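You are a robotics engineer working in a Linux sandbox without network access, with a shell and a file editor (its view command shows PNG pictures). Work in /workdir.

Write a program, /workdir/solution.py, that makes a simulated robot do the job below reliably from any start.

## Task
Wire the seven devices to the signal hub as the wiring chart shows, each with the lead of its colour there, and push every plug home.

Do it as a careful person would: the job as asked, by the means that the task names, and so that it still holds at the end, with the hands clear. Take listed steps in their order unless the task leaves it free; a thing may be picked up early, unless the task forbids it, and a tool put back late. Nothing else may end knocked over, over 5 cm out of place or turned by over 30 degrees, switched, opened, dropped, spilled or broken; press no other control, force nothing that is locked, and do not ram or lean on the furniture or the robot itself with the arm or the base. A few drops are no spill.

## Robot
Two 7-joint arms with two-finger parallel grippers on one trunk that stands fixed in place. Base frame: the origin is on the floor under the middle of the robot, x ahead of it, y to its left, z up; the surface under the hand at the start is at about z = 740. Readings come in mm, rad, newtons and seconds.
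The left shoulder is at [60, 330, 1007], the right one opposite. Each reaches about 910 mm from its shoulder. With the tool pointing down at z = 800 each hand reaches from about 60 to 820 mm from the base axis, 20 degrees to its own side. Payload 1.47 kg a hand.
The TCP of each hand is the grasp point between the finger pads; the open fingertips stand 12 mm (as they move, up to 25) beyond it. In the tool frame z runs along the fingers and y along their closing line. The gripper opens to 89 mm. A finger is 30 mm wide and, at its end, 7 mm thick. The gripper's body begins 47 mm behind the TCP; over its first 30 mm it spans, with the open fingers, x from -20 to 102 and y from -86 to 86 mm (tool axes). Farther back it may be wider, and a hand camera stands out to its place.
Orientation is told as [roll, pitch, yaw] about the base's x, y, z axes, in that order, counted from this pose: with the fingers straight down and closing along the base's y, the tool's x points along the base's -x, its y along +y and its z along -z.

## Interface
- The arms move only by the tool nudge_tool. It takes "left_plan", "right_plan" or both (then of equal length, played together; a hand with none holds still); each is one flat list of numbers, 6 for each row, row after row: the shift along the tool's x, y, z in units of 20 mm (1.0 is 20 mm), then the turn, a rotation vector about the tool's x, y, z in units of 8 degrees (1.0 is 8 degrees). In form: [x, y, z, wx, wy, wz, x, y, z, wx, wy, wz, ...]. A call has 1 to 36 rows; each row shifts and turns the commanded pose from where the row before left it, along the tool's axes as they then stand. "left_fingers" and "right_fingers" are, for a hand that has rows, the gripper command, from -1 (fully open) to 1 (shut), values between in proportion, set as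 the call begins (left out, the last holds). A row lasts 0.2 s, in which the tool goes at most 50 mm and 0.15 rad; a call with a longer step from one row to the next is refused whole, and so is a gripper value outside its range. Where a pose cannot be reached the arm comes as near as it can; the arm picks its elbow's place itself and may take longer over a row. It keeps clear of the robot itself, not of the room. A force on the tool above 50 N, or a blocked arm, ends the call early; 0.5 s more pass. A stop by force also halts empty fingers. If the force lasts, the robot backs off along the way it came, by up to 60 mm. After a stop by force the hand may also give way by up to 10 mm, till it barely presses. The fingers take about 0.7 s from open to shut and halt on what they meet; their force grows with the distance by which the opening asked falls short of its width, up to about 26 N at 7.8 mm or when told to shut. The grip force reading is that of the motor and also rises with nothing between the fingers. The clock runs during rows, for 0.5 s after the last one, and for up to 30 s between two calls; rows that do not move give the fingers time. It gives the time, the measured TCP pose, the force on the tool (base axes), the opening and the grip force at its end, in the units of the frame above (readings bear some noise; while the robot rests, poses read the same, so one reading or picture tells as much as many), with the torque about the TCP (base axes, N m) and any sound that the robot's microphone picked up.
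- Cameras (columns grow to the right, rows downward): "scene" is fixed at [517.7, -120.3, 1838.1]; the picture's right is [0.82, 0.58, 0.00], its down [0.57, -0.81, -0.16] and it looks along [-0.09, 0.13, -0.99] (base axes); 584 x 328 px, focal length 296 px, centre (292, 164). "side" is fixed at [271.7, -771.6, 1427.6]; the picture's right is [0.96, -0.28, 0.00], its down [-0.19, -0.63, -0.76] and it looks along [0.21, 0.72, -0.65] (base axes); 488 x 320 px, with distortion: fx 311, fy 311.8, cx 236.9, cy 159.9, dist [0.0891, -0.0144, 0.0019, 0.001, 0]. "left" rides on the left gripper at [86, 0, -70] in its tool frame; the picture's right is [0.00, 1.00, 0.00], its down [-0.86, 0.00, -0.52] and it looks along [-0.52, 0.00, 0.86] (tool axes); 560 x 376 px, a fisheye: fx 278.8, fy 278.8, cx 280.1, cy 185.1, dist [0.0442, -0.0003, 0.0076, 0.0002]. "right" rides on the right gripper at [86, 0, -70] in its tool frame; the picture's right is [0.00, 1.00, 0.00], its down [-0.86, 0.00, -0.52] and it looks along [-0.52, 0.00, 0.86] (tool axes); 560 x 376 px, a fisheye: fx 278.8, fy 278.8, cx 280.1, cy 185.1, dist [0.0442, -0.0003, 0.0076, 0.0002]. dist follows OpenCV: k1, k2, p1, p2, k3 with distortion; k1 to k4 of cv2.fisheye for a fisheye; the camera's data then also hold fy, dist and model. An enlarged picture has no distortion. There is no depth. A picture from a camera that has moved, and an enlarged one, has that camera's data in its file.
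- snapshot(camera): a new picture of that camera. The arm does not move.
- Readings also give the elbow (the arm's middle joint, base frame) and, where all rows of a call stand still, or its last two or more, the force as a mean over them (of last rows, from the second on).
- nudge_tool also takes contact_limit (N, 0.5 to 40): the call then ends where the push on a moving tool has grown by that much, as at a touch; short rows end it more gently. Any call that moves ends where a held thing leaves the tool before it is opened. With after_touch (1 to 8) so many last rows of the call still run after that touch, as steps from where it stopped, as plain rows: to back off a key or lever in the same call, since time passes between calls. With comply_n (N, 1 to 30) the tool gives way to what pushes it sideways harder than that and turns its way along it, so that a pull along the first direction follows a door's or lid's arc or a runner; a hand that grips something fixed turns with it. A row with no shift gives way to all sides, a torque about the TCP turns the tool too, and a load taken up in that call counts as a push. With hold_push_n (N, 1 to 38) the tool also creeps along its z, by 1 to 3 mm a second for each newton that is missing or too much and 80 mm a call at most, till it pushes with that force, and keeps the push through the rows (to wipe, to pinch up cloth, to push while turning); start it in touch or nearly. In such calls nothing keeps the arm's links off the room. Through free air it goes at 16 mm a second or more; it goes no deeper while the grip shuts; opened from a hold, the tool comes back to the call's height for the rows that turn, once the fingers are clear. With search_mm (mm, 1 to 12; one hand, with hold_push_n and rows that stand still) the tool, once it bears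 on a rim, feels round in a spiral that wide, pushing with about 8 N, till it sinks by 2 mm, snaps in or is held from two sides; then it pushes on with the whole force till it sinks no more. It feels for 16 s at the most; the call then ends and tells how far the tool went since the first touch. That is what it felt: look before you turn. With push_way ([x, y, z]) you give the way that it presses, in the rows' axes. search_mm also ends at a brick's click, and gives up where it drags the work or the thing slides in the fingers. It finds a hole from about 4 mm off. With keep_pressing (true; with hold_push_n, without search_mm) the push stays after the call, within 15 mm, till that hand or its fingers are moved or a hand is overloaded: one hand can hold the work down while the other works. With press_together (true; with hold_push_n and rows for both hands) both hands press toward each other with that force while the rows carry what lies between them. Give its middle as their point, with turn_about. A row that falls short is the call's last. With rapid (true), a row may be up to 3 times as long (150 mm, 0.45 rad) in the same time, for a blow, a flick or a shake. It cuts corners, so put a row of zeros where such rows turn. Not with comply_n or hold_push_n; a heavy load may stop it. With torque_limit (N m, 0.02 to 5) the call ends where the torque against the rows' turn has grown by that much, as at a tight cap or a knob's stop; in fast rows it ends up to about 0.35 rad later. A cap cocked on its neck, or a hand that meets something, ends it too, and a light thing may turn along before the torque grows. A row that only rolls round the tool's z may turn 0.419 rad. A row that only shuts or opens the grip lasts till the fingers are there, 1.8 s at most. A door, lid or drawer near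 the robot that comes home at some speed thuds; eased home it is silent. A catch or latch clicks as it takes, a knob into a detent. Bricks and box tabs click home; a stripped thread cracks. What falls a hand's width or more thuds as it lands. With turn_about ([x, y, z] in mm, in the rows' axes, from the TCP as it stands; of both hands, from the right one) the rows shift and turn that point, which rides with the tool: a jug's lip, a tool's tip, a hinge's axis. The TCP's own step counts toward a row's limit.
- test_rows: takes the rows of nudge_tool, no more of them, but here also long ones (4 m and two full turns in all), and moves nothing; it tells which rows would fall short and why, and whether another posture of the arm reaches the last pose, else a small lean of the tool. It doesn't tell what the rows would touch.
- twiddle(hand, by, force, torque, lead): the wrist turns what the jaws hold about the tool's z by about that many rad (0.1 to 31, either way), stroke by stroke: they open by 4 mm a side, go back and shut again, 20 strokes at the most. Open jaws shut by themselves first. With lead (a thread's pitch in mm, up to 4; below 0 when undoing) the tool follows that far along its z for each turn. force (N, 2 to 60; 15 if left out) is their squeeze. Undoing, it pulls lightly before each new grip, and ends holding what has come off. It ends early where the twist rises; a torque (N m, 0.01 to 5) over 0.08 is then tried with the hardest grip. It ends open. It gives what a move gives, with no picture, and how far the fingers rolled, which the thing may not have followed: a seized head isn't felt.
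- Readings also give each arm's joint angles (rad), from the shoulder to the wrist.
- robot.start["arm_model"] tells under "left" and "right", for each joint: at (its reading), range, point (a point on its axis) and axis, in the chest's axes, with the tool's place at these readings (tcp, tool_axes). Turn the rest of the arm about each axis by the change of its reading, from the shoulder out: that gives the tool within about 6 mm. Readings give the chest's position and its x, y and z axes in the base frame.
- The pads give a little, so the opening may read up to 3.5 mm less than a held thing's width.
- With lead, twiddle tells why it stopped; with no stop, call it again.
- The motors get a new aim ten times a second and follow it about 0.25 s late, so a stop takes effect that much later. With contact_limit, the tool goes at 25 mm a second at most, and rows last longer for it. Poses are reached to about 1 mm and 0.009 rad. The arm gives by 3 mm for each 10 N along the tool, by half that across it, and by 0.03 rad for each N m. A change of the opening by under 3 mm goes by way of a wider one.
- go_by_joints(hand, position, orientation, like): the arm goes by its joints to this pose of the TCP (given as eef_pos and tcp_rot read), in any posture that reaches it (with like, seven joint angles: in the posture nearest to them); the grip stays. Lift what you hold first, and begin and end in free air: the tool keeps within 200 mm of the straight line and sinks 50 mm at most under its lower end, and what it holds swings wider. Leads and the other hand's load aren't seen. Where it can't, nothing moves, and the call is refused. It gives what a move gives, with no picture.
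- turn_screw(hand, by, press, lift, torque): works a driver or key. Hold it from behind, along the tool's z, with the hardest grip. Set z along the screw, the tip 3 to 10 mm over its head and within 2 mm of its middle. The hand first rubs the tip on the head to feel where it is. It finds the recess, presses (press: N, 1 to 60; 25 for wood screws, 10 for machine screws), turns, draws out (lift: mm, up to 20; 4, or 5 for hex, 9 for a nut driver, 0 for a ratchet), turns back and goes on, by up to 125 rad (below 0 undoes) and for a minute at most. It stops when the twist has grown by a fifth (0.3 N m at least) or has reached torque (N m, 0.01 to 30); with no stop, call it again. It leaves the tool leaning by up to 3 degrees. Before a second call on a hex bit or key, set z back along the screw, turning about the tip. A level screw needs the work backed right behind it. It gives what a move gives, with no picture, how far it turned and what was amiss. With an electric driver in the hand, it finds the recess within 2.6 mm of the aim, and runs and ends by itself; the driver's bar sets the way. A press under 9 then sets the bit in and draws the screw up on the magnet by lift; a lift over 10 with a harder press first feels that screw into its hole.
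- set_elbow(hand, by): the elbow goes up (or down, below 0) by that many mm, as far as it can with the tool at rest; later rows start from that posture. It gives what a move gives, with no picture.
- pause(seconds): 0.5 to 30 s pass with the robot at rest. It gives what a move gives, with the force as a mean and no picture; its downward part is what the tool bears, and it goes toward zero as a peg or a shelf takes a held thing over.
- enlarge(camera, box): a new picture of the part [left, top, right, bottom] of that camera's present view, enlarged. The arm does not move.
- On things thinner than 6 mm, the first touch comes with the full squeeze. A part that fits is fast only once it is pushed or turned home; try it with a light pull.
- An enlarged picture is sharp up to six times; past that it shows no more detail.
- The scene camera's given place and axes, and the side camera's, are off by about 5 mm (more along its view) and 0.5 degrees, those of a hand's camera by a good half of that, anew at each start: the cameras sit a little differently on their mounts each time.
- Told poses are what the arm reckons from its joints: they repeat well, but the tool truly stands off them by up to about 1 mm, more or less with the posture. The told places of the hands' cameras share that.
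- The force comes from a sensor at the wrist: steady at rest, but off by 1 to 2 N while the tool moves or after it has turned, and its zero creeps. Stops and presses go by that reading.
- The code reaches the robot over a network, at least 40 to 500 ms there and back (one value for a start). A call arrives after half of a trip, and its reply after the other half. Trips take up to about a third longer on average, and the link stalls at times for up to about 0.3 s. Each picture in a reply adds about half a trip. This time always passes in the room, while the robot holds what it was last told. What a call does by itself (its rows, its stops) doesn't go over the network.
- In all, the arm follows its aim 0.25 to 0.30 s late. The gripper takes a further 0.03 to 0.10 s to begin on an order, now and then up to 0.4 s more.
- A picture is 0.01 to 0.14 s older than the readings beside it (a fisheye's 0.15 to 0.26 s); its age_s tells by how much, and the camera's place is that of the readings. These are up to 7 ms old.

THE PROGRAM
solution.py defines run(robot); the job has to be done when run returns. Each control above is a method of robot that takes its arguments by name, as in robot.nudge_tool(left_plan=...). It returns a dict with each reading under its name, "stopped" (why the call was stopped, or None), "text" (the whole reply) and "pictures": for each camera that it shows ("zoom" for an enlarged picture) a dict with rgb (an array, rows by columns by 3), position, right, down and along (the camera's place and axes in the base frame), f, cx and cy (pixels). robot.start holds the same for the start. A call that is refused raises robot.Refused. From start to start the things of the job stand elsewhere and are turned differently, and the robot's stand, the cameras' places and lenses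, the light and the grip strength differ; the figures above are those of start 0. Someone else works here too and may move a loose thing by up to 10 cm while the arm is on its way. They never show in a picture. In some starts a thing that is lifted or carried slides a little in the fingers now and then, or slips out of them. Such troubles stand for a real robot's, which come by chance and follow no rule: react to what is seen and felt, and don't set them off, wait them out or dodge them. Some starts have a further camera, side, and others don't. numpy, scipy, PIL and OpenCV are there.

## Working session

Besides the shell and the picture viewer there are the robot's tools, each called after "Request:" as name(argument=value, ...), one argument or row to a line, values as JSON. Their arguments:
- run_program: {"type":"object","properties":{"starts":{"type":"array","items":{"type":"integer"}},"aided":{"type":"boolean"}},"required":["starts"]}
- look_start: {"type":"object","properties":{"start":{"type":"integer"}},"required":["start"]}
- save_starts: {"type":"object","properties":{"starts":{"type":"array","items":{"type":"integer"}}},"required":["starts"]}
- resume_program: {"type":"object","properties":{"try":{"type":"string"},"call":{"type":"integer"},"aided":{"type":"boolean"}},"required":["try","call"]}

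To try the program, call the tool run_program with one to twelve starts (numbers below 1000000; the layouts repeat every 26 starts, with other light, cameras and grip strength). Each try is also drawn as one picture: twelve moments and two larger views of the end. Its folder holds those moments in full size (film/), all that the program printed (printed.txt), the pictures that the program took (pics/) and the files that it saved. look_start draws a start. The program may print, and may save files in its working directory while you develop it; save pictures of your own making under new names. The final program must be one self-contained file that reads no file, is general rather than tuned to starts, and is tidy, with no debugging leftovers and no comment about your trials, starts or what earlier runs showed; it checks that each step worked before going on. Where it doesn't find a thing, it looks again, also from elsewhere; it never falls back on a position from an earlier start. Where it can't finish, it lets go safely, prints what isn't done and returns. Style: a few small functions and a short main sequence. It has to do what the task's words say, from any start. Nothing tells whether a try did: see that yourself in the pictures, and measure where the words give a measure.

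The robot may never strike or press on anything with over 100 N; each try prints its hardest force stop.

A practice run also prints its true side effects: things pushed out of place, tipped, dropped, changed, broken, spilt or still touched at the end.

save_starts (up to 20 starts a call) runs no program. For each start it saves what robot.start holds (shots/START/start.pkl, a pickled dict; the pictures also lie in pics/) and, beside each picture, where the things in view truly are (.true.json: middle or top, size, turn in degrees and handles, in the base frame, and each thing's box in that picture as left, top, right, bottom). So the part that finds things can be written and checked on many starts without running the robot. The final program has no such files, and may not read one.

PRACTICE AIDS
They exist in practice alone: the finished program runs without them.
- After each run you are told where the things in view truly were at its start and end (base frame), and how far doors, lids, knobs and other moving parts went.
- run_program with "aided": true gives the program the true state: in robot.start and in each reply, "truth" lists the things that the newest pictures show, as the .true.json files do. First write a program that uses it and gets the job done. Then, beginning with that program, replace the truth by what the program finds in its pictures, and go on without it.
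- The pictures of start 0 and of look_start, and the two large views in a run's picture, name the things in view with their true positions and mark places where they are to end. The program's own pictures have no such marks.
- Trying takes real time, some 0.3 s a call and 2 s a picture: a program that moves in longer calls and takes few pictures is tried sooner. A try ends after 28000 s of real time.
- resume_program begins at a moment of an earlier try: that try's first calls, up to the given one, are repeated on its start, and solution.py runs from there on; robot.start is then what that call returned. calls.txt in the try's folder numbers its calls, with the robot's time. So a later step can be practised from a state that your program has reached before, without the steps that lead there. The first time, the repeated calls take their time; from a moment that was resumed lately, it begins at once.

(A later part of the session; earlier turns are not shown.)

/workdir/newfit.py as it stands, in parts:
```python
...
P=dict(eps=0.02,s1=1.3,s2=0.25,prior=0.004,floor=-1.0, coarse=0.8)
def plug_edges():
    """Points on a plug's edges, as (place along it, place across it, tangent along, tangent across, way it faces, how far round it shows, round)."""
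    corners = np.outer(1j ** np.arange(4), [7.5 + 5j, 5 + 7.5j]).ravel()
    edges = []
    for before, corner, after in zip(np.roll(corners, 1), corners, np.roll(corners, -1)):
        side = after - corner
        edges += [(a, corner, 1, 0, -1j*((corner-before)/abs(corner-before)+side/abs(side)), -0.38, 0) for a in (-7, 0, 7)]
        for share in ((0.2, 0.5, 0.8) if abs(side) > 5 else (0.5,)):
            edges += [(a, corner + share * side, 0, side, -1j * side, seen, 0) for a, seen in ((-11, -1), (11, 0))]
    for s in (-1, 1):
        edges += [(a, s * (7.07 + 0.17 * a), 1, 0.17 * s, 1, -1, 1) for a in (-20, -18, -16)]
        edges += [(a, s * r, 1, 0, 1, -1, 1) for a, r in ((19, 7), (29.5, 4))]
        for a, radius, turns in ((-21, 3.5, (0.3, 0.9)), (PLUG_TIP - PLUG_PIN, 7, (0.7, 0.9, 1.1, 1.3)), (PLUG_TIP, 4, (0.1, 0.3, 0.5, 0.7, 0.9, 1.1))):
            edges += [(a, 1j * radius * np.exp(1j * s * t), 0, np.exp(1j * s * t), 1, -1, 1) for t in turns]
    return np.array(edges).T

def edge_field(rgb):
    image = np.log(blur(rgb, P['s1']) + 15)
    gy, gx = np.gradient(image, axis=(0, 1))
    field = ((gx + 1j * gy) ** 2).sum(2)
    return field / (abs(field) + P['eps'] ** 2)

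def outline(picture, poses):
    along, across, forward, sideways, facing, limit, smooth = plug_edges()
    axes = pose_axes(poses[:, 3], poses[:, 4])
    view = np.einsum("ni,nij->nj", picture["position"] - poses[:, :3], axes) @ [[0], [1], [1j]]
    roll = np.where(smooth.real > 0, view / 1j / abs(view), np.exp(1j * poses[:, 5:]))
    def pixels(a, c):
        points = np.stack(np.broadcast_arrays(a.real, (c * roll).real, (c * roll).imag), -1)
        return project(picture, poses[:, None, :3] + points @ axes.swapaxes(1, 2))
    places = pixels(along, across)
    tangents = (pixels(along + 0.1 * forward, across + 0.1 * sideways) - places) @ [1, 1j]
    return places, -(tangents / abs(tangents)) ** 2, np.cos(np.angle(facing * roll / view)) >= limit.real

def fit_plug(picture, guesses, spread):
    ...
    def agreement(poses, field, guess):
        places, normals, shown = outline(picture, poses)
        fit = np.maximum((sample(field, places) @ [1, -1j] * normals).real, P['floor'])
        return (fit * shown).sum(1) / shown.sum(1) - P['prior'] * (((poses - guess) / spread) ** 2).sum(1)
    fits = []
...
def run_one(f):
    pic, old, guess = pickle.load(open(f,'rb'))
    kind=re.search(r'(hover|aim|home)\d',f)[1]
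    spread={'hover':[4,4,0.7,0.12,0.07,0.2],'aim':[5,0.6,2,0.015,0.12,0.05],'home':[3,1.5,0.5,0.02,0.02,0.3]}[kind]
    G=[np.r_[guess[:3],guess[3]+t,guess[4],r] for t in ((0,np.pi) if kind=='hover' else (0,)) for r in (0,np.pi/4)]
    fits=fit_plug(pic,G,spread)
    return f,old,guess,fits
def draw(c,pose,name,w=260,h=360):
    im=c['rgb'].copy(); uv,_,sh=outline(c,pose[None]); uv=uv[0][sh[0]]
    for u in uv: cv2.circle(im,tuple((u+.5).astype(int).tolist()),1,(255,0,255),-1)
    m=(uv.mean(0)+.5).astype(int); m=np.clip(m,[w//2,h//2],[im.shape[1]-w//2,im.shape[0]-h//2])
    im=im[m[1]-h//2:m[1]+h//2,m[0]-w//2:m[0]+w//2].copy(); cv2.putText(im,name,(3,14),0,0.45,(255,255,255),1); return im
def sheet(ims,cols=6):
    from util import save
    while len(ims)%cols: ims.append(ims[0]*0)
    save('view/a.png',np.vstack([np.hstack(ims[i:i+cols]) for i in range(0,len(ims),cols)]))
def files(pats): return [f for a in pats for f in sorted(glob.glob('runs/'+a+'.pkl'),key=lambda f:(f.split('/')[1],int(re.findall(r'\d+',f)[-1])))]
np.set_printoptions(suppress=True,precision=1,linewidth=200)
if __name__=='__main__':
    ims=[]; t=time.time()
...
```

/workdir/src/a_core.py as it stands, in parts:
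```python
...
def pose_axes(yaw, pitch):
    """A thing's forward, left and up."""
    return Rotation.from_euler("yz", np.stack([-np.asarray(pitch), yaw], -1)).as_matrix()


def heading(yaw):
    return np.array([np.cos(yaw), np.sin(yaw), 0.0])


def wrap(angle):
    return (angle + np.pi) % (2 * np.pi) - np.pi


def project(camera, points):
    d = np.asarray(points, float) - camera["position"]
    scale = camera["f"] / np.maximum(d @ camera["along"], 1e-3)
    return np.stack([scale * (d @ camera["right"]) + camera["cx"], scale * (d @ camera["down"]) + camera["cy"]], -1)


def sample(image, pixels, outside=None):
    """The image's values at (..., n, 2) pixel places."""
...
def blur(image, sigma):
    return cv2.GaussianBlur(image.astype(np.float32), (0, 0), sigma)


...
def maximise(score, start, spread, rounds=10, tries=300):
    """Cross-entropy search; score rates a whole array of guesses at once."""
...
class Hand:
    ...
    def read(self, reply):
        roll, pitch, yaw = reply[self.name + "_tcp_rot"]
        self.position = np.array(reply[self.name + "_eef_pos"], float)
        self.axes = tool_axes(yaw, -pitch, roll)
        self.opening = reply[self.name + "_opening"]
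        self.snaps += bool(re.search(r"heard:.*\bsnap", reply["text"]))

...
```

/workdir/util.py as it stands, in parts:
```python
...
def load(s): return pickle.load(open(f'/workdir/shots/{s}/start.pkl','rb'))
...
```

View /workdir/view/a.png

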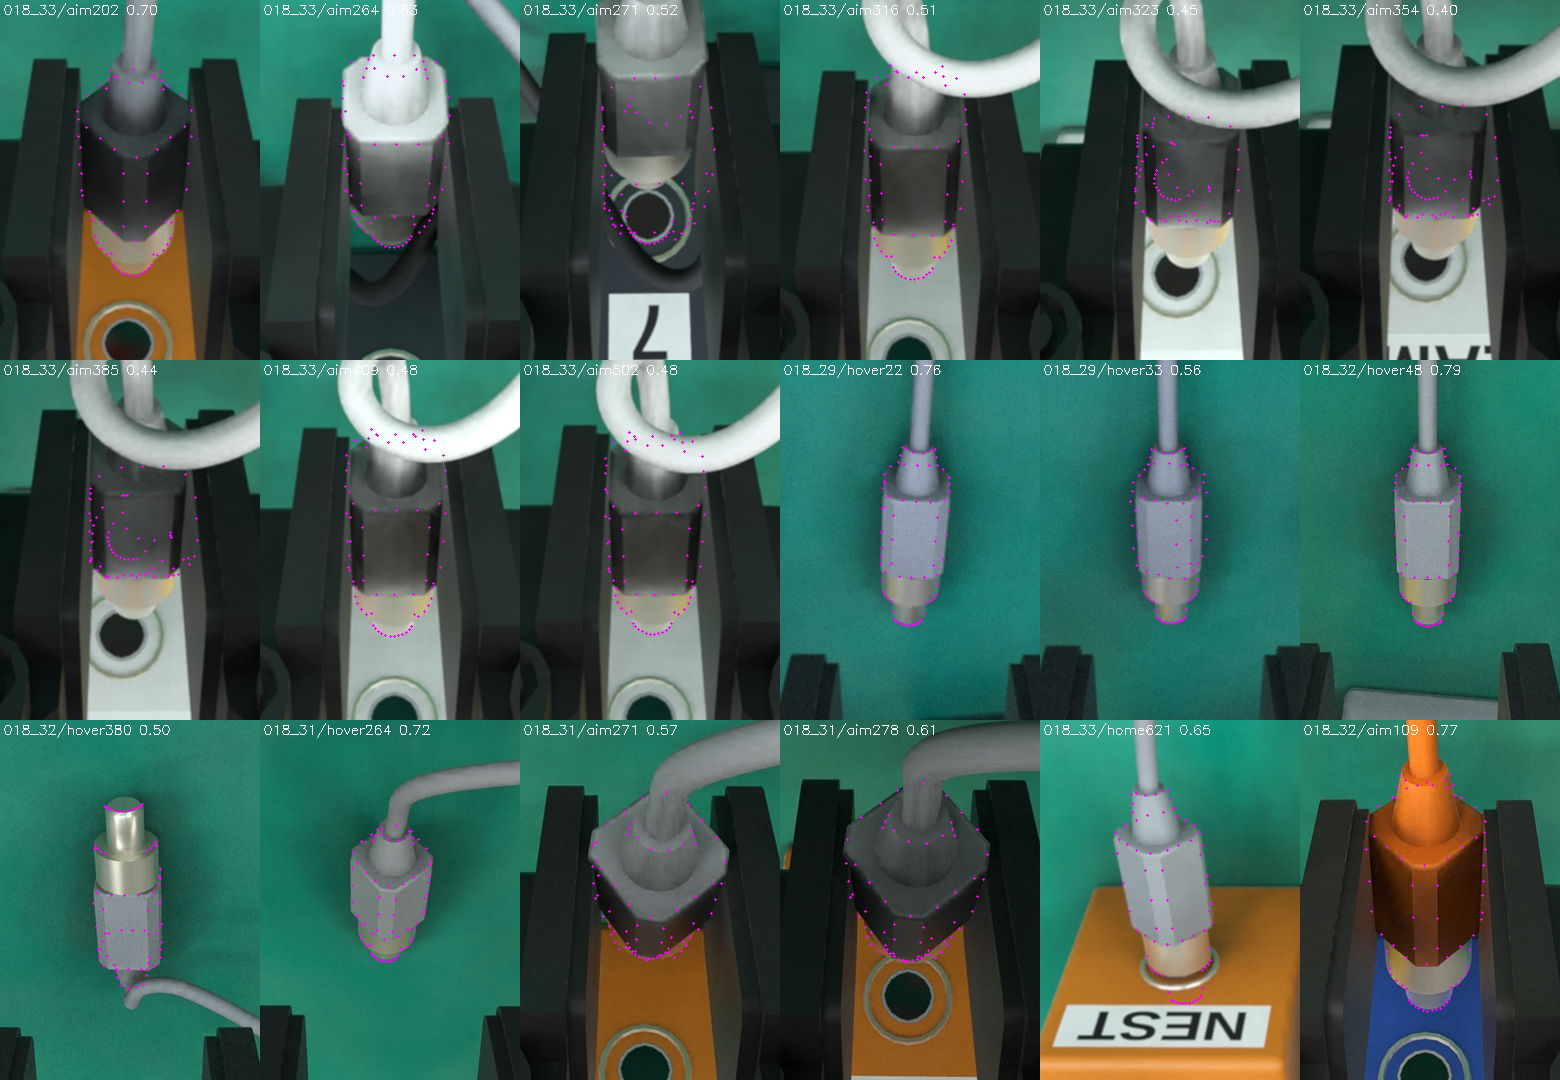

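```bash
cd /workdir && python3 - <<'E'
s=open('newfit.py').read()
s=s.replace("edges += [(a, corner + share * side, 0, side, -1j * side, seen, 0)","edges += [(a, corner + share * side, 0, side/abs(side), -1j * side, seen, 0)")
s=s.replace("return places, -(tangents / abs(tangents)) ** 2, np.cos(np.angle(facing * roll / view)) >= limit.real","shown = np.cos(np.angle(facing * roll / view)) >= limit.real\n    scale = picture['f'] / np.linalg.norm(picture['position'] - poses[:, :3], axis=1)[:,None]\n    return places, -(tangents / abs(tangents)) ** 2, shown * abs(tangents) / scale / 0.1")
s=s.replace("(fit * shown).sum(1) / shown.sum(1)","(fit * shown).sum(1) / 70")
s=s.replace("uv=uv[0][sh[0]]","uv=uv[0][sh[0]>0]")
open('newfit.py','w').write(s)
E
python3 newfit.py '018_start33/aim2[067]?' '018_start33/aim3[1258]?' '018_start33/aim4[0147]?' '018_start29/hover2?' '018_start29/hover3[0-6]' '018_start32/hover4?' '018_start32/hover38?' '018_start31/hover26?' '018_start31/aim2[67]?' '018_start33/home621' '018_start32/aim109' '018_start33/aim598'; ls runs/01[2-8]*/aim*.pkl | wc -l;  ls runs/01[2-8]*/hover*.pkl | wc -l; ls runs/01[2-8]*/home*.pkl | wc -l
```

```text
018_33/aim202 [ 3.6  0.2 -1.8] [-0.1  0.5 44.6] [0.41, 0.61]
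018_33/aim264 [-5.  -1.1 -5.7] [-0.5 -8.2 -0.1] [0.52, 0.34]
018_33/aim271 [ 2.9 -0.6  3.8] [-0.9  7.6 -0.3] [0.41, 0.31]
018_33/aim316 [-0.5  0.6 -1.4] [-0.3  0.4  1.7] [0.44, 0.25]
018_33/aim323 [ 5.3 -0.6  1.1] [ -2.2 -16.4  -0.5] [0.32, 0.22]
018_33/aim354 [ 5.3 -0.2  1. ] [ -1.7 -10.9  -1.7] [0.31, 0.26]
018_33/aim385 [0.8 0.7 3.1] [ -2.3 -15.8  -1.1] [0.33, 0.2]
018_33/aim409 [ 0.6  0.3 -1.3] [-0.2 -0.6 -0.2] [0.41, 0.25]
018_33/aim416 [ 3.2 -0.3  1.3] [-1.4 -3.2  1.6] [0.32, 0.19]
018_33/aim440 [ 3.5  0.3 -2. ] [ 0.1 -0.2  0.2] [0.41, 0.23]
018_33/aim447 [3.2 0.2 1. ] [-0.6 19.8 -0.6] [0.34, 0.26]
018_33/aim471 [ 3.5  0.4 -1.6] [-0.2  1.4  1.3] [0.42, 0.24]
018_33/aim478 [ 7.9 -0.2  2. ] [ -2.1 -14.1   1.3] [0.31, 0.19]
018_29/hover22 [-12.7   0.7  -0.4] [184.2   0.4  -0.2] [0.39, 0.36, 0.62, 0.48]
018_29/hover33 [ 0.8  0.3 -0.1] [ 0.9  8.4 -0.5] [0.39, 0.34, 0.31, 0.21]
018_32/hover48 [-5.7 -1.  -0.4] [179.6   0.5   1.2] [0.41, 0.28, 0.66, 0.52]
018_32/hover380 [ 0.9 -1.   0.2] [ 2.   0.1 -3.1] [0.43, 0.32, 0.38, 0.31]
018_31/hover264 [-0.9 -1.3  0.2] [-1.1 -4.  52.2] [0.3, 0.34, 0.24, 0.27]
018_31/aim271 [-4.2 -0.5  2.6] [ -0.1 -17.6  51.4] [0.35, 0.49]
018_31/aim278 [-5.9 -0.5  1.9] [-0.1 -0.6 51.2] [0.35, 0.51]
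018_33/home621 [-3.1  1.   0.1] [-1.   3.3 42.7] [0.6, 0.62]
018_32/aim109 [-0.9  0.4 -2.8] [ 0.3  5.4 45.4] [0.42, 0.67]
018_33/aim598 [ 5.4  0.4 -2.9] [-0.7  3.2 45.3] [0.31, 0.47]
8.311504364013672
172
162
159
```

View /workdir/view/a.png

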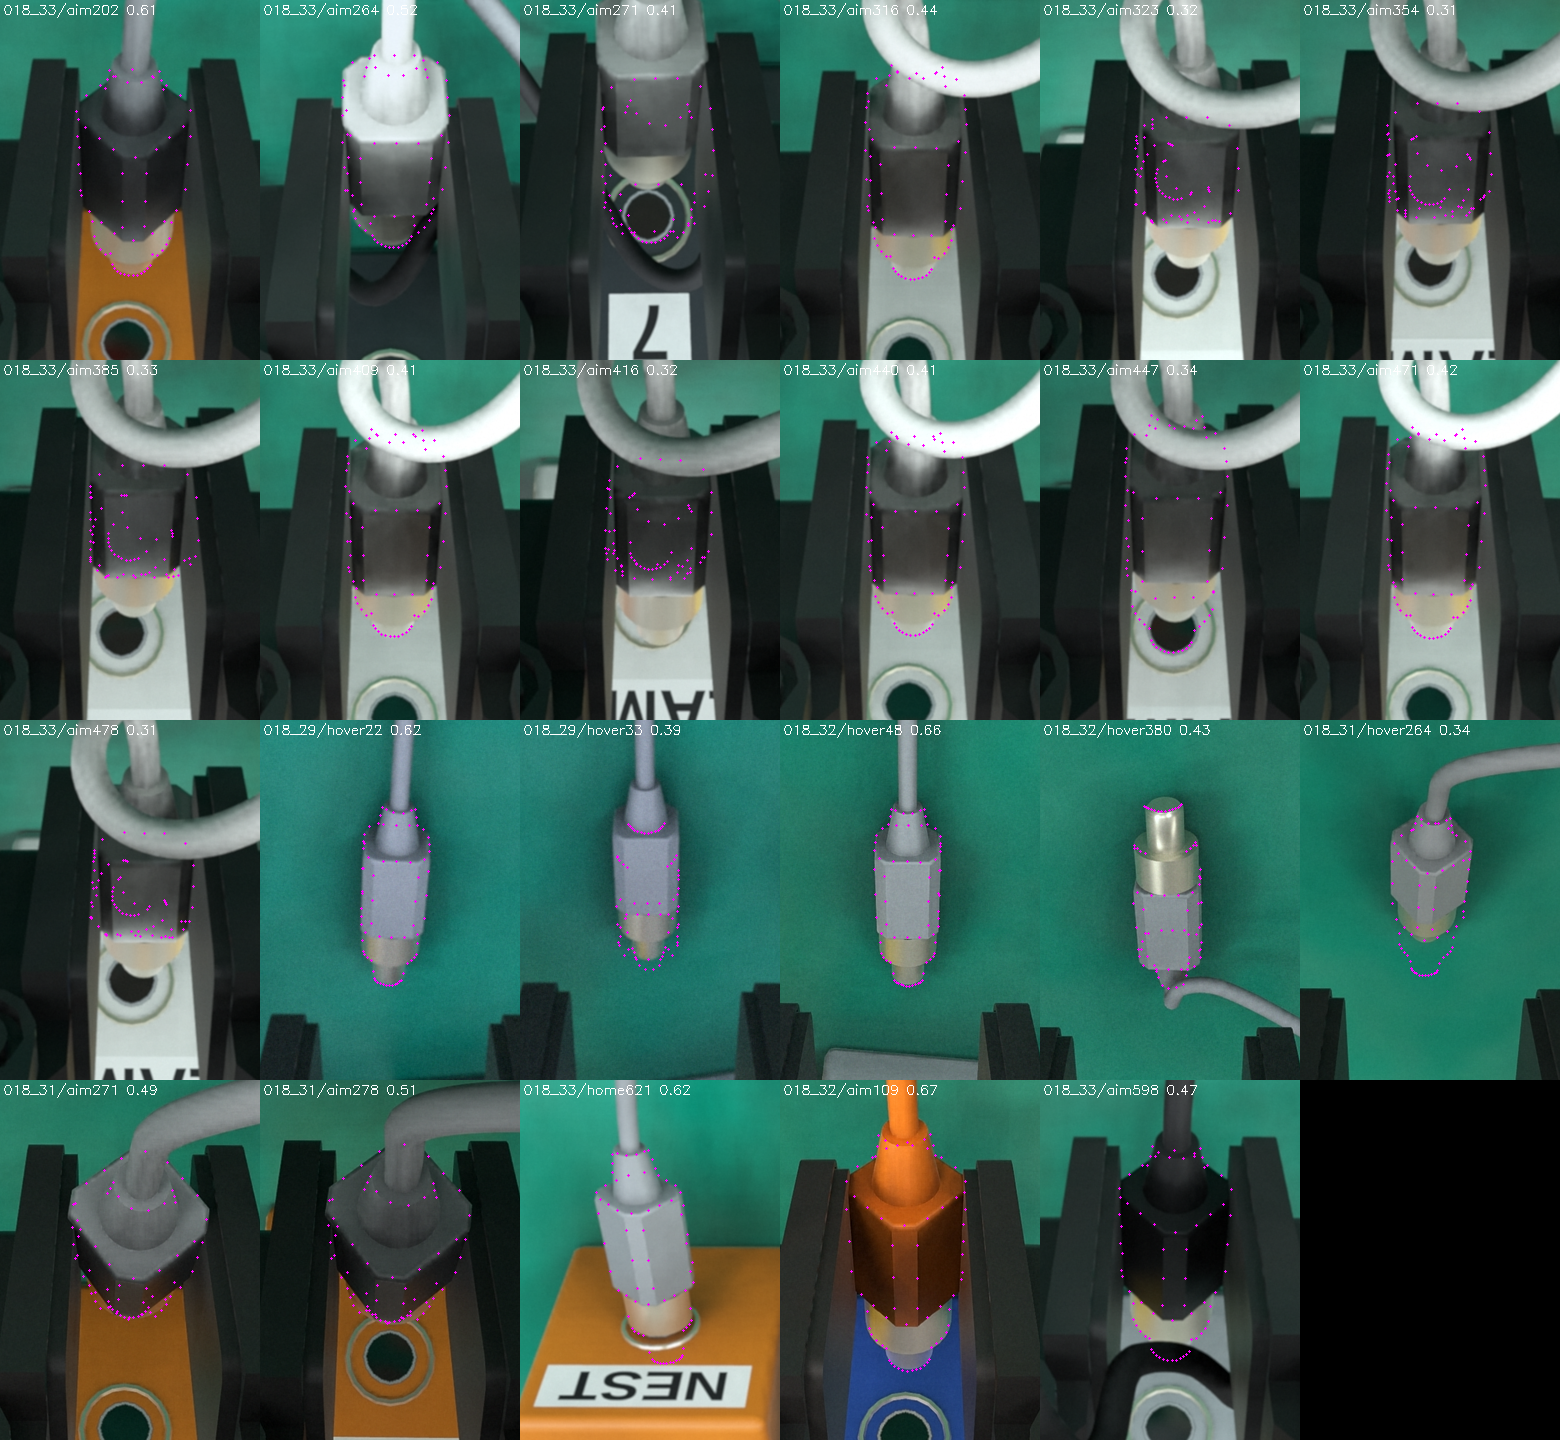

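```bash
cd /workdir && cat > newfit2.py <<'E'
from newfit import *
import newfit
from multiprocessing import Pool
cv2.setNumThreads(1)
EDGES=plug_edges(); newfit.plug_edges=lambda:EDGES
def fit_plug(picture, guess, spread):
    field = edge_field(picture["rgb"]); field = np.dstack([field.real, field.imag]).astype(np.float32)
    scale = picture["f"] / np.linalg.norm(guess[:3] - picture["position"])
    coarse, fine = blur(field, P['coarse'] * scale), blur(field, P['s2'] * scale)
    def agreement(poses, field):
        places, normals, shown = outline(picture, poses)
        fit = (sample(field, places) @ [1, -1j] * normals).real
        return (fit * shown).sum(1) / 70 - P['prior'] * (((poses[:,:5] - guess) / spread) ** 2).sum(1)
    def refine(start):
        rough, _ = maximise(lambda poses: agreement(poses, coarse), start, [*spread, 0.1], tries=600, rounds=6)
        return maximise(lambda poses: agreement(poses, fine), rough, np.r_[spread,0.4] / 4, tries=200)
    return max((refine(np.r_[guess[:4], guess[4]+pitch*spread[4], roll]) for pitch, roll in product((-1.5, 0, 1.5), (0, np.pi / 4))), key=lambda fit: fit[1])
def run_one(f):
    pic, old, guess = pickle.load(open(f,'rb')); guess=guess[:5].copy()
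    kind=re.search(r'(hover|aim|home)\d',f)[1]
    if kind=='hover':
        G=[guess, np.r_[guess[:3]-9*heading(guess[3]),guess[3]+np.pi,0]]; spread=[5,5,0.7,0.12,0.12]
    elif kind=='aim':
        G=[guess]; spread=[5,0.6,2,0.015,0.12]
    else: G=[guess]; spread=[3,1.5,0.5,0.02,0.02]
    fits=[fit_plug(pic,g,np.array(spread)) for g in G]
    pose,s=max(fits,key=lambda x:x[1])
    tip=lambda p: project(pic,p[:3]+pose_axes(p[3],p[4])@(30.4*X))
    scale = pic["f"] / np.linalg.norm(guess[:3] - pic["position"])
    return dict(f=f,kind=kind,old=old,guess=guess,pose=pose,s=s,alls=[x[1] for x in fits],dtip=(tip(pose)-tip(old))/scale)
if __name__=='__main__':
    t=time.time()
    with Pool(2) as p: R=p.map(run_one,files(sys.argv[2:]),4)
    pickle.dump(R,open(sys.argv[1],'wb')); print(len(R),time.time()-t)
E
OMP_NUM_THREADS=1 OPENBLAS_NUM_THREADS=1 timeout 570 python3 newfit2.py /tmp/r1.pkl '01[2-8]*/aim*' '01[2-8]*/hover*' '01[2-8]*/home*'
cat > cmp.py <<'E'
from newfit import *
R=pickle.load(open(sys.argv[1],'rb')); ims=[]
for kind in ('aim','hover','home'):
    r=[x for x in R if x['kind']==kind]
    d=np.array([x['dtip'] for x in r]); s=np.array([x['s'] for x in r]); dp=np.degrees([x['pose'][4]-x['old'][4] for x in r])
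    print(kind,len(r),'score pct',np.percentile(s,[0,2,10,50,90]).round(2).tolist(),'dtip med',np.median(d,0).round(2).tolist(),'p90',np.percentile(abs(d),90,axis=0).round(2).tolist(),'dpitch',np.percentile(dp,[5,50,95]))
    off=np.array([x['pose'][:3]-x['guess'][:3] for x in r]); print('  off',np.percentile(off,[5,50,95],axis=0).T.round(1).tolist(), 'pitch',np.degrees(np.percentile([x['pose'][4] for x in r],[5,50,95])))
    for x in r:
        if (np.abs(x['dtip']).max()>1.3 or x['s']<0.42) and kind in sys.argv[2:]:
            n=x['f'][5:-4].replace('start',''); print('   ',n,x['pose'][:3]-x['guess'][:3],np.degrees(x['pose'][3:]-np.r_[x['guess'][3:],0]),np.round(x['alls'],2).tolist(),x['dtip'])
            ims.append(draw(pickle.load(open(x['f'],'rb'))[0],x['pose'],n+' %.2f'%x['s']))
if ims: sheet(ims[:30])
E
python3 cmp.py /tmp/r1.pkl aim hover
```

```text
multiprocessing.pool.RemoteTraceback: 
"""
Traceback (most recent call last):
  File "/workdir/newfit2.py", line 19, in run_one
    pic, old, guess = pickle.load(open(f,'rb')); guess=guess[:5].copy()
    ^^^^^^^^^^^^^^^
ValueError: too many values to unpack (expected 3)
"""

The above exception was the direct cause of the following exception:

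Traceback (most recent call last):
  File "/workdir/newfit2.py", line 33, in <module>
    with Pool(2) as p: R=p.map(run_one,files(sys.argv[2:]),4)
                         ~~~~~^^^^^^^^^^^^^^^^^^^^^^^^^^^^^^^
ValueError: too many values to unpack (expected 3)
Traceback (most recent call last):
  File "/workdir/cmp.py", line 2, in <module>
    R=pickle.load(open(sys.argv[1],'rb')); ims=[]
                  ~~~~^^^^^^^^^^^^^^^^^^
FileNotFoundError: [Errno 2] No such file or directory: '/tmp/r1.pkl'
```

View /workdir/view/a.png

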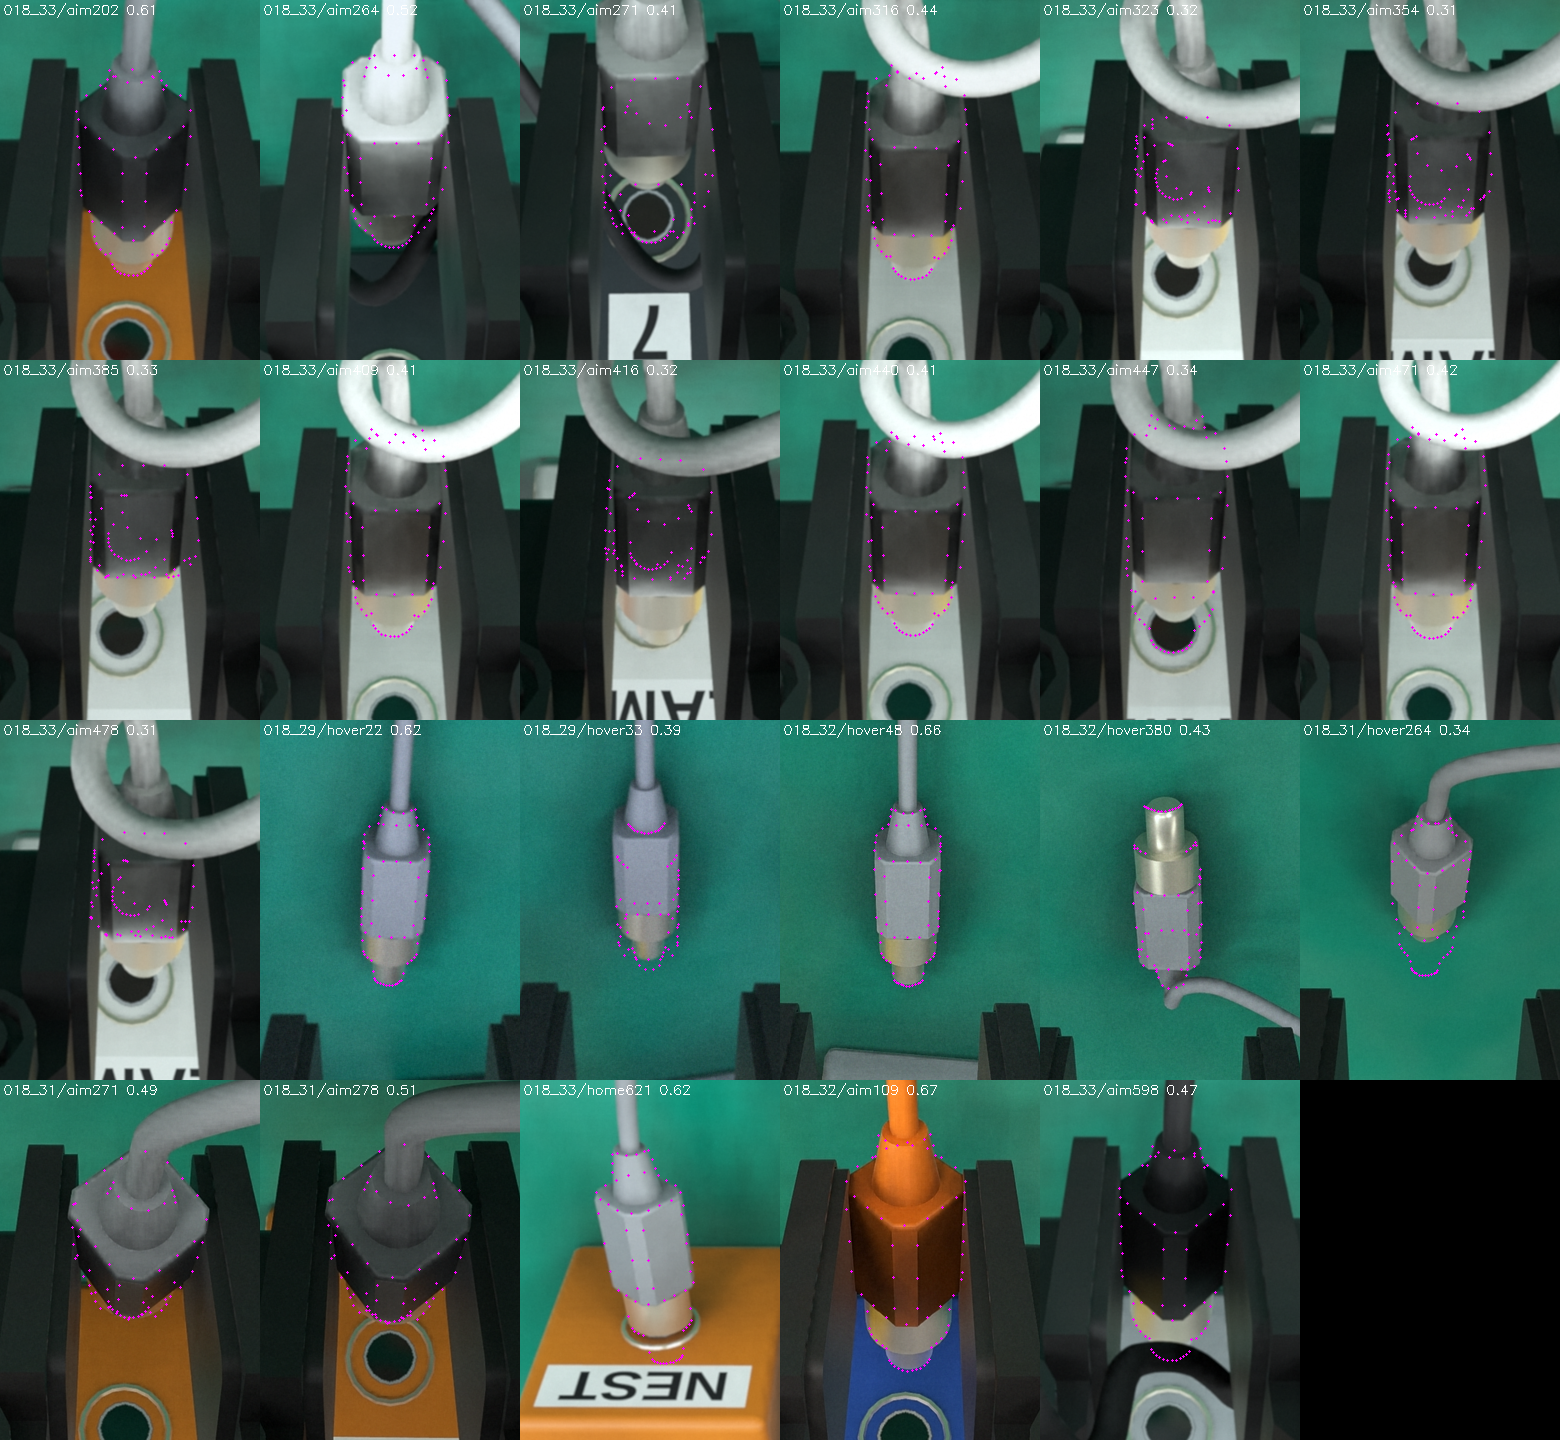

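```bash
cd /workdir && python3 - <<'E'
s=open('newfit2.py').read()
s=s.replace("files(sys.argv[2:]),4)","[f for f in files(sys.argv[2:]) if len(pickle.load(open(f,'rb')))==3],4)")
open('newfit2.py','w').write(s)
E
OMP_NUM_THREADS=1 OPENBLAS_NUM_THREADS=1 timeout 570 python3 newfit2.py /tmp/r1.pkl '01[2-8]*/aim*' '01[2-8]*/hover*' '01[2-8]*/home*' && python3 cmp.py /tmp/r1.pkl aim hover
```

```text
multiprocessing.pool.RemoteTraceback: 
"""
Traceback (most recent call last):
  File "/workdir/newfit2.py", line 19, in run_one
    pic, old, guess = pickle.load(open(f,'rb')); guess=guess[:5].copy()
                                                       ^^^^^^^^^^^^^^
AttributeError: 'str' object has no attribute 'copy'
"""

The above exception was the direct cause of the following exception:

Traceback (most recent call last):
  File "/workdir/newfit2.py", line 33, in <module>
    with Pool(2) as p: R=p.map(run_one,[f for f in files(sys.argv[2:]) if len(pickle.load(open(f,'rb')))==3],4)
                         ~~~~~^^^^^^^^^^^^^^^^^^^^^^^^^^^^^^^^^^^^^^^^^^^^^^^^^^^^^^^^^^^^^^^^^^^^^^^^^^^^^^^^^
AttributeError: 'str' object has no attribute 'copy'
```

```bash
cd /workdir && OMP_NUM_THREADS=1 OPENBLAS_NUM_THREADS=1 timeout 570 python3 newfit2.py /tmp/r1.pkl '01[78]*/aim*' '01[78]*/hover*' '01[78]*/home*' && python3 cmp.py /tmp/r1.pkl aim hover
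```

```text
463 170.34351658821106
aim 157 score pct [0.33, 0.34, 0.44, 0.6, 0.64] dtip med [0.0, -0.09] p90 [0.3, 3.37] dpitch [-0.6  0.1 16.9]
  off [[-1.4, 1.6, 4.2], [-0.9, 0.4, 1.1], [-3.7, -2.1, 1.3]] pitch [-1.8  1.  10.3]
    017_2/aim82 [ 1.4  0.2 -1.2] [ -0.4   1.4 -45.6] [0.56] [-0.2  5.3]
    017_2/aim88 [ 1.7  0.1 -1.1] [-0.1  9.5 43.5] [0.51] [-0.   4.9]
    018_29/aim338 [ 3.   1.1 -2.6] [-0.3 -1.7 -1.4] [0.33] [ 0.8 -2.2]
    018_29/aim345 [ 2.8  0.9 -2.7] [ 0.3 -2.7  0.5] [0.33] [-0.9 -0.3]
    018_32/aim57 [ 2.   0.6 -2.1] [-0.8 -0.1 -3.7] [0.35] [-0.  -0.2]
    018_33/aim271 [ 2.9 -0.6  3.8] [-0.8  7.5 -1.1] [0.41] [-0.6  7. ]
    018_33/aim316 [-0.6  0.6 -1.3] [-0.3  0.4  1.7] [0.44] [1.2 7.1]
    018_33/aim323 [ 5.2 -0.4  4.6] [-1.5 11.4  3.4] [0.34] [-0.2 13.1]
    018_33/aim347 [ 0.6  0.5 -1.2] [ 0.1 -0.6 -0.1] [0.44] [1.3 6.8]
    018_33/aim354 [ 9.2 -0.4  7.3] [-0.4 11.2  5.5] [0.38] [ 0.2 14.4]
    018_33/aim378 [ 0.5  0.6 -1.4] [-0.1  0.3  1.1] [0.48] [1.3 6.8]
    018_33/aim385 [ 3.7  0.4 -2.2] [ 0.4 13.3  0.2] [0.42] [1.  6.9]
    018_33/aim409 [ 0.6  0.3 -1.3] [-0.2 -0.6 -0.2] [0.41] [1.  7.7]
    018_33/aim416 [-4.9  0.1  2.9] [-2.  -4.4 -0.9] [0.34] [-0.2 -2.6]
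    018_33/aim440 [ 3.   0.3 -1.7] [ 0.  -0.4  0.4] [0.41] [0.9 8. ]
    018_33/aim447 [18.9  0.2  5.1] [-0.4 10.1 -5.2] [0.37] [ 1.1 16.5]
    018_33/aim471 [ 3.4  0.4 -1.6] [-0.3  1.4  1.5] [0.42] [1.  9.3]
    018_33/aim478 [ 4.1  0.2 -0.6] [ 0.8 15.3 -4.4] [0.38] [0.7 6.4]
    018_33/aim502 [ 1.4  0.5 -1.2] [ 0.3 -1.2 -1.5] [0.4] [0.9 4.5]
    018_33/aim598 [ 5.3  0.4 -2.9] [-0.7  3.2 45.4] [0.47] [-0.3  6.6]
hover 147 score pct [0.43, 0.49, 0.61, 0.67, 0.7] dtip med [0.02, 0.07] p90 [0.24, 0.21] dpitch [-0.2  0.3  1.6]
  off [[-6.0, -3.8, 1.2], [-3.2, 0.2, 3.6], [-0.5, -0.3, -0.0]] pitch [-0.8  0.5  1.5]
    018_29/hover22 [-2.8 -1.2  0.1] [ 4.6 19.2 -1.1] [0.46, 0.39] [-0.3  9.4]
    018_29/hover33 [-4.8  1.5  0. ] [ 0.4 18.8 -0.3] [0.45, 0.39] [0.2 9.4]
    018_29/hover329 [-1.5 -0.3 -0.3] [183.3   0.9   0.8] [0.43, 0.66] [ 2.5 41. ]
    018_30/hover559 [-2.2 -0.5 -0.1] [ 12.7 -14.3  13. ] [0.6, 0.32] [15.8  1.7]
    018_31/hover264 [-5.6 -1.9  0.2] [ -0.8 -16.5 -38. ] [0.64, 0.28] [ -2.3 -10.2]
    018_32/hover48 [-5.7 -1.  -0.5] [179.6   0.6   1.1] [0.43, 0.64] [ 0.2 41.8]
    018_32/hover142 [-4.7 -1.  -0.4] [-2.7 -0.9  1.7] [0.53, 0.33] [ 2.  -1.2]
home 159 score pct [0.19, 0.54, 0.57, 0.6, 0.64] dtip med [0.02, 0.13] p90 [0.75, 0.82] dpitch [-1.2  0.5  1.9]
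  off [[-3.6, -0.5, 0.8], [-1.1, 0.1, 1.3], [-0.2, -0.0, 0.1]] pitch [-0.6  0.5  2.1]
```

View /workdir/view/a.png

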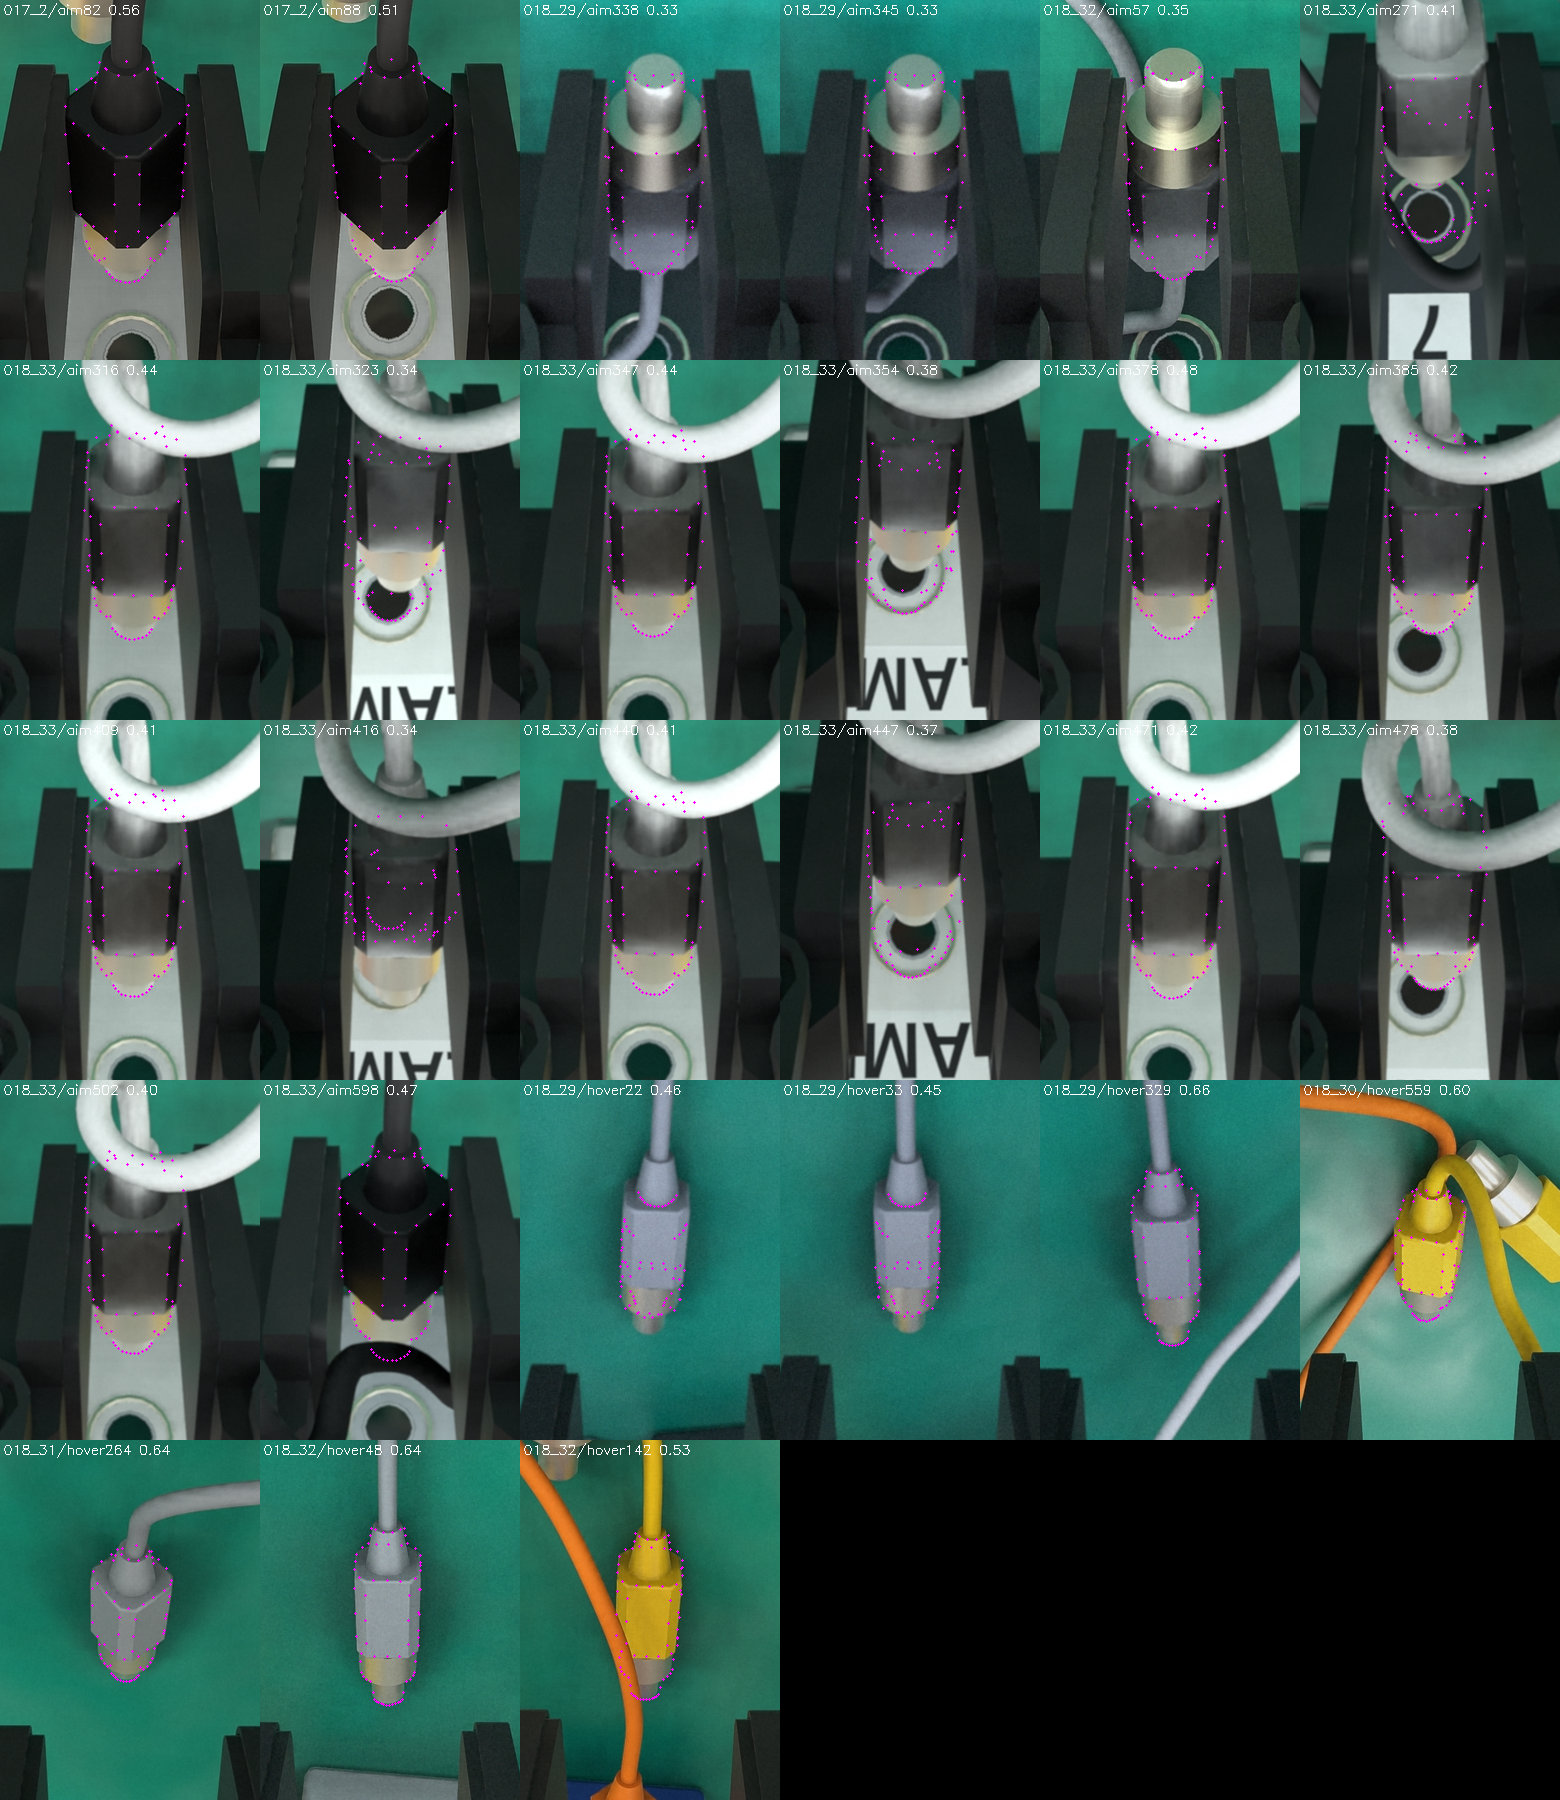

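```bash
cd /workdir && python3 - <<'E'
from newfit import *
R=pickle.load(open('/tmp/r1.pkl','rb'))
import collections
D=collections.defaultdict(list)
for x in R:
    if x['kind']=='home':
        pic=pickle.load(open(x['f'],'rb'))[0]
        D[x['f'].split('/')[1]].append((x['f'].split('home')[1][:-4],x['pose'][0]-x['guess'][0],x['s'],np.degrees(x['pose'][5]),x['guess'][1]-pic['position'][1]))
for k,v in D.items():
    print(k,' '.join(f"{n}:{d:.1f}"+(f"(s{s:.2f})" if s<0.5 else '')+(f"r{r:.0f}" if abs(wrap(np.radians(r*4)))>0.7 else '') for n,d,s,r,a in v))
E
```

```text
017_start16 322:-0.9 323:0.7 324:-0.1r47 325:-0.4 326:-0.2 363:-1.3 364:0.4 365:-0.4r48 366:-0.5 367:-0.4r-44 398:-0.9 399:0.6 400:-0.3r47 401:-0.4 402:-1.8 403:-0.7 405:0.1 406:0.2 407:-0.1 408:0.6 409:0.6 410:-0.7 411:-0.8 412:-1.1
017_start2 392:-1.9 393:-0.9 394:-0.6 395:1.9 396:-0.4r45 397:0.1 398:-0.7r44 400:-0.1 401:-0.2 402:-0.4 403:-1.6 404:-0.6 405:1.0 406:-0.1 407:0.6
018_start27 419:-1.2 420:-0.7 421:-0.1 422:-1.5 423:-1.1 424:-1.2 425:-0.8 427:-0.3 428:-0.2 429:-0.4 430:-0.0 431:-0.4 432:-1.1 433:-0.8 434:-1.4r29
018_start29 404:-0.7 405:-1.5r45 406:-0.3 407:-0.9 408:-0.2 409:-0.2 410:-0.2 412:-0.8 413:-0.3 414:-0.6 415:-0.5 416:-1.1 417:-0.5 418:-0.5 419:-0.2
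018_start30 385:-0.0 386:-0.9(s0.19) 387:0.4 388:1.1 389:0.9 390:0.8 391:1.5 393:-0.5(s0.21) 394:0.2 395:1.1 396:0.5 397:0.7 398:0.2 399:0.5 400:0.2
018_start31 366:-1.1r45 367:0.1 368:0.3 369:-1.0 370:-0.7 371:-0.7 372:-0.2 374:-0.2 375:-0.1 376:-0.2 377:-0.5 378:0.2 379:-0.8 380:-0.4 381:-0.4
018_start32 467:-7.2r45 468:-3.0 469:-2.5 470:-3.9 471:-2.1 472:-2.2 473:-2.3 475:-3.4 476:-3.6 477:-3.4 478:-3.7 479:-3.8 480:-2.3 481:-2.4 482:-2.3 513:-2.4 514:-3.0 515:-2.5 516:-3.8 517:-2.1 518:-2.0 519:-2.3 521:-3.4 522:-3.6 523:-3.6 524:-3.8 525:-3.9 526:-2.4 527:-2.5 528:-2.3
018_start33 606:-0.2 607:-0.0 608:0.1 609:-1.3 610:-2.8 611:-1.4 612:-0.8r44 614:0.1 615:0.6 616:0.1 617:0.3 618:1.7 619:-1.1r27 620:-1.1 621:-3.1r43 652:-0.2 653:-0.1 654:0.2 655:-0.8 656:-2.3 657:-0.9 658:-0.3r44 660:0.1 661:0.3 662:-0.1 663:0.1 664:1.4 665:-1.1r27 666:-0.9 667:-0.2
```

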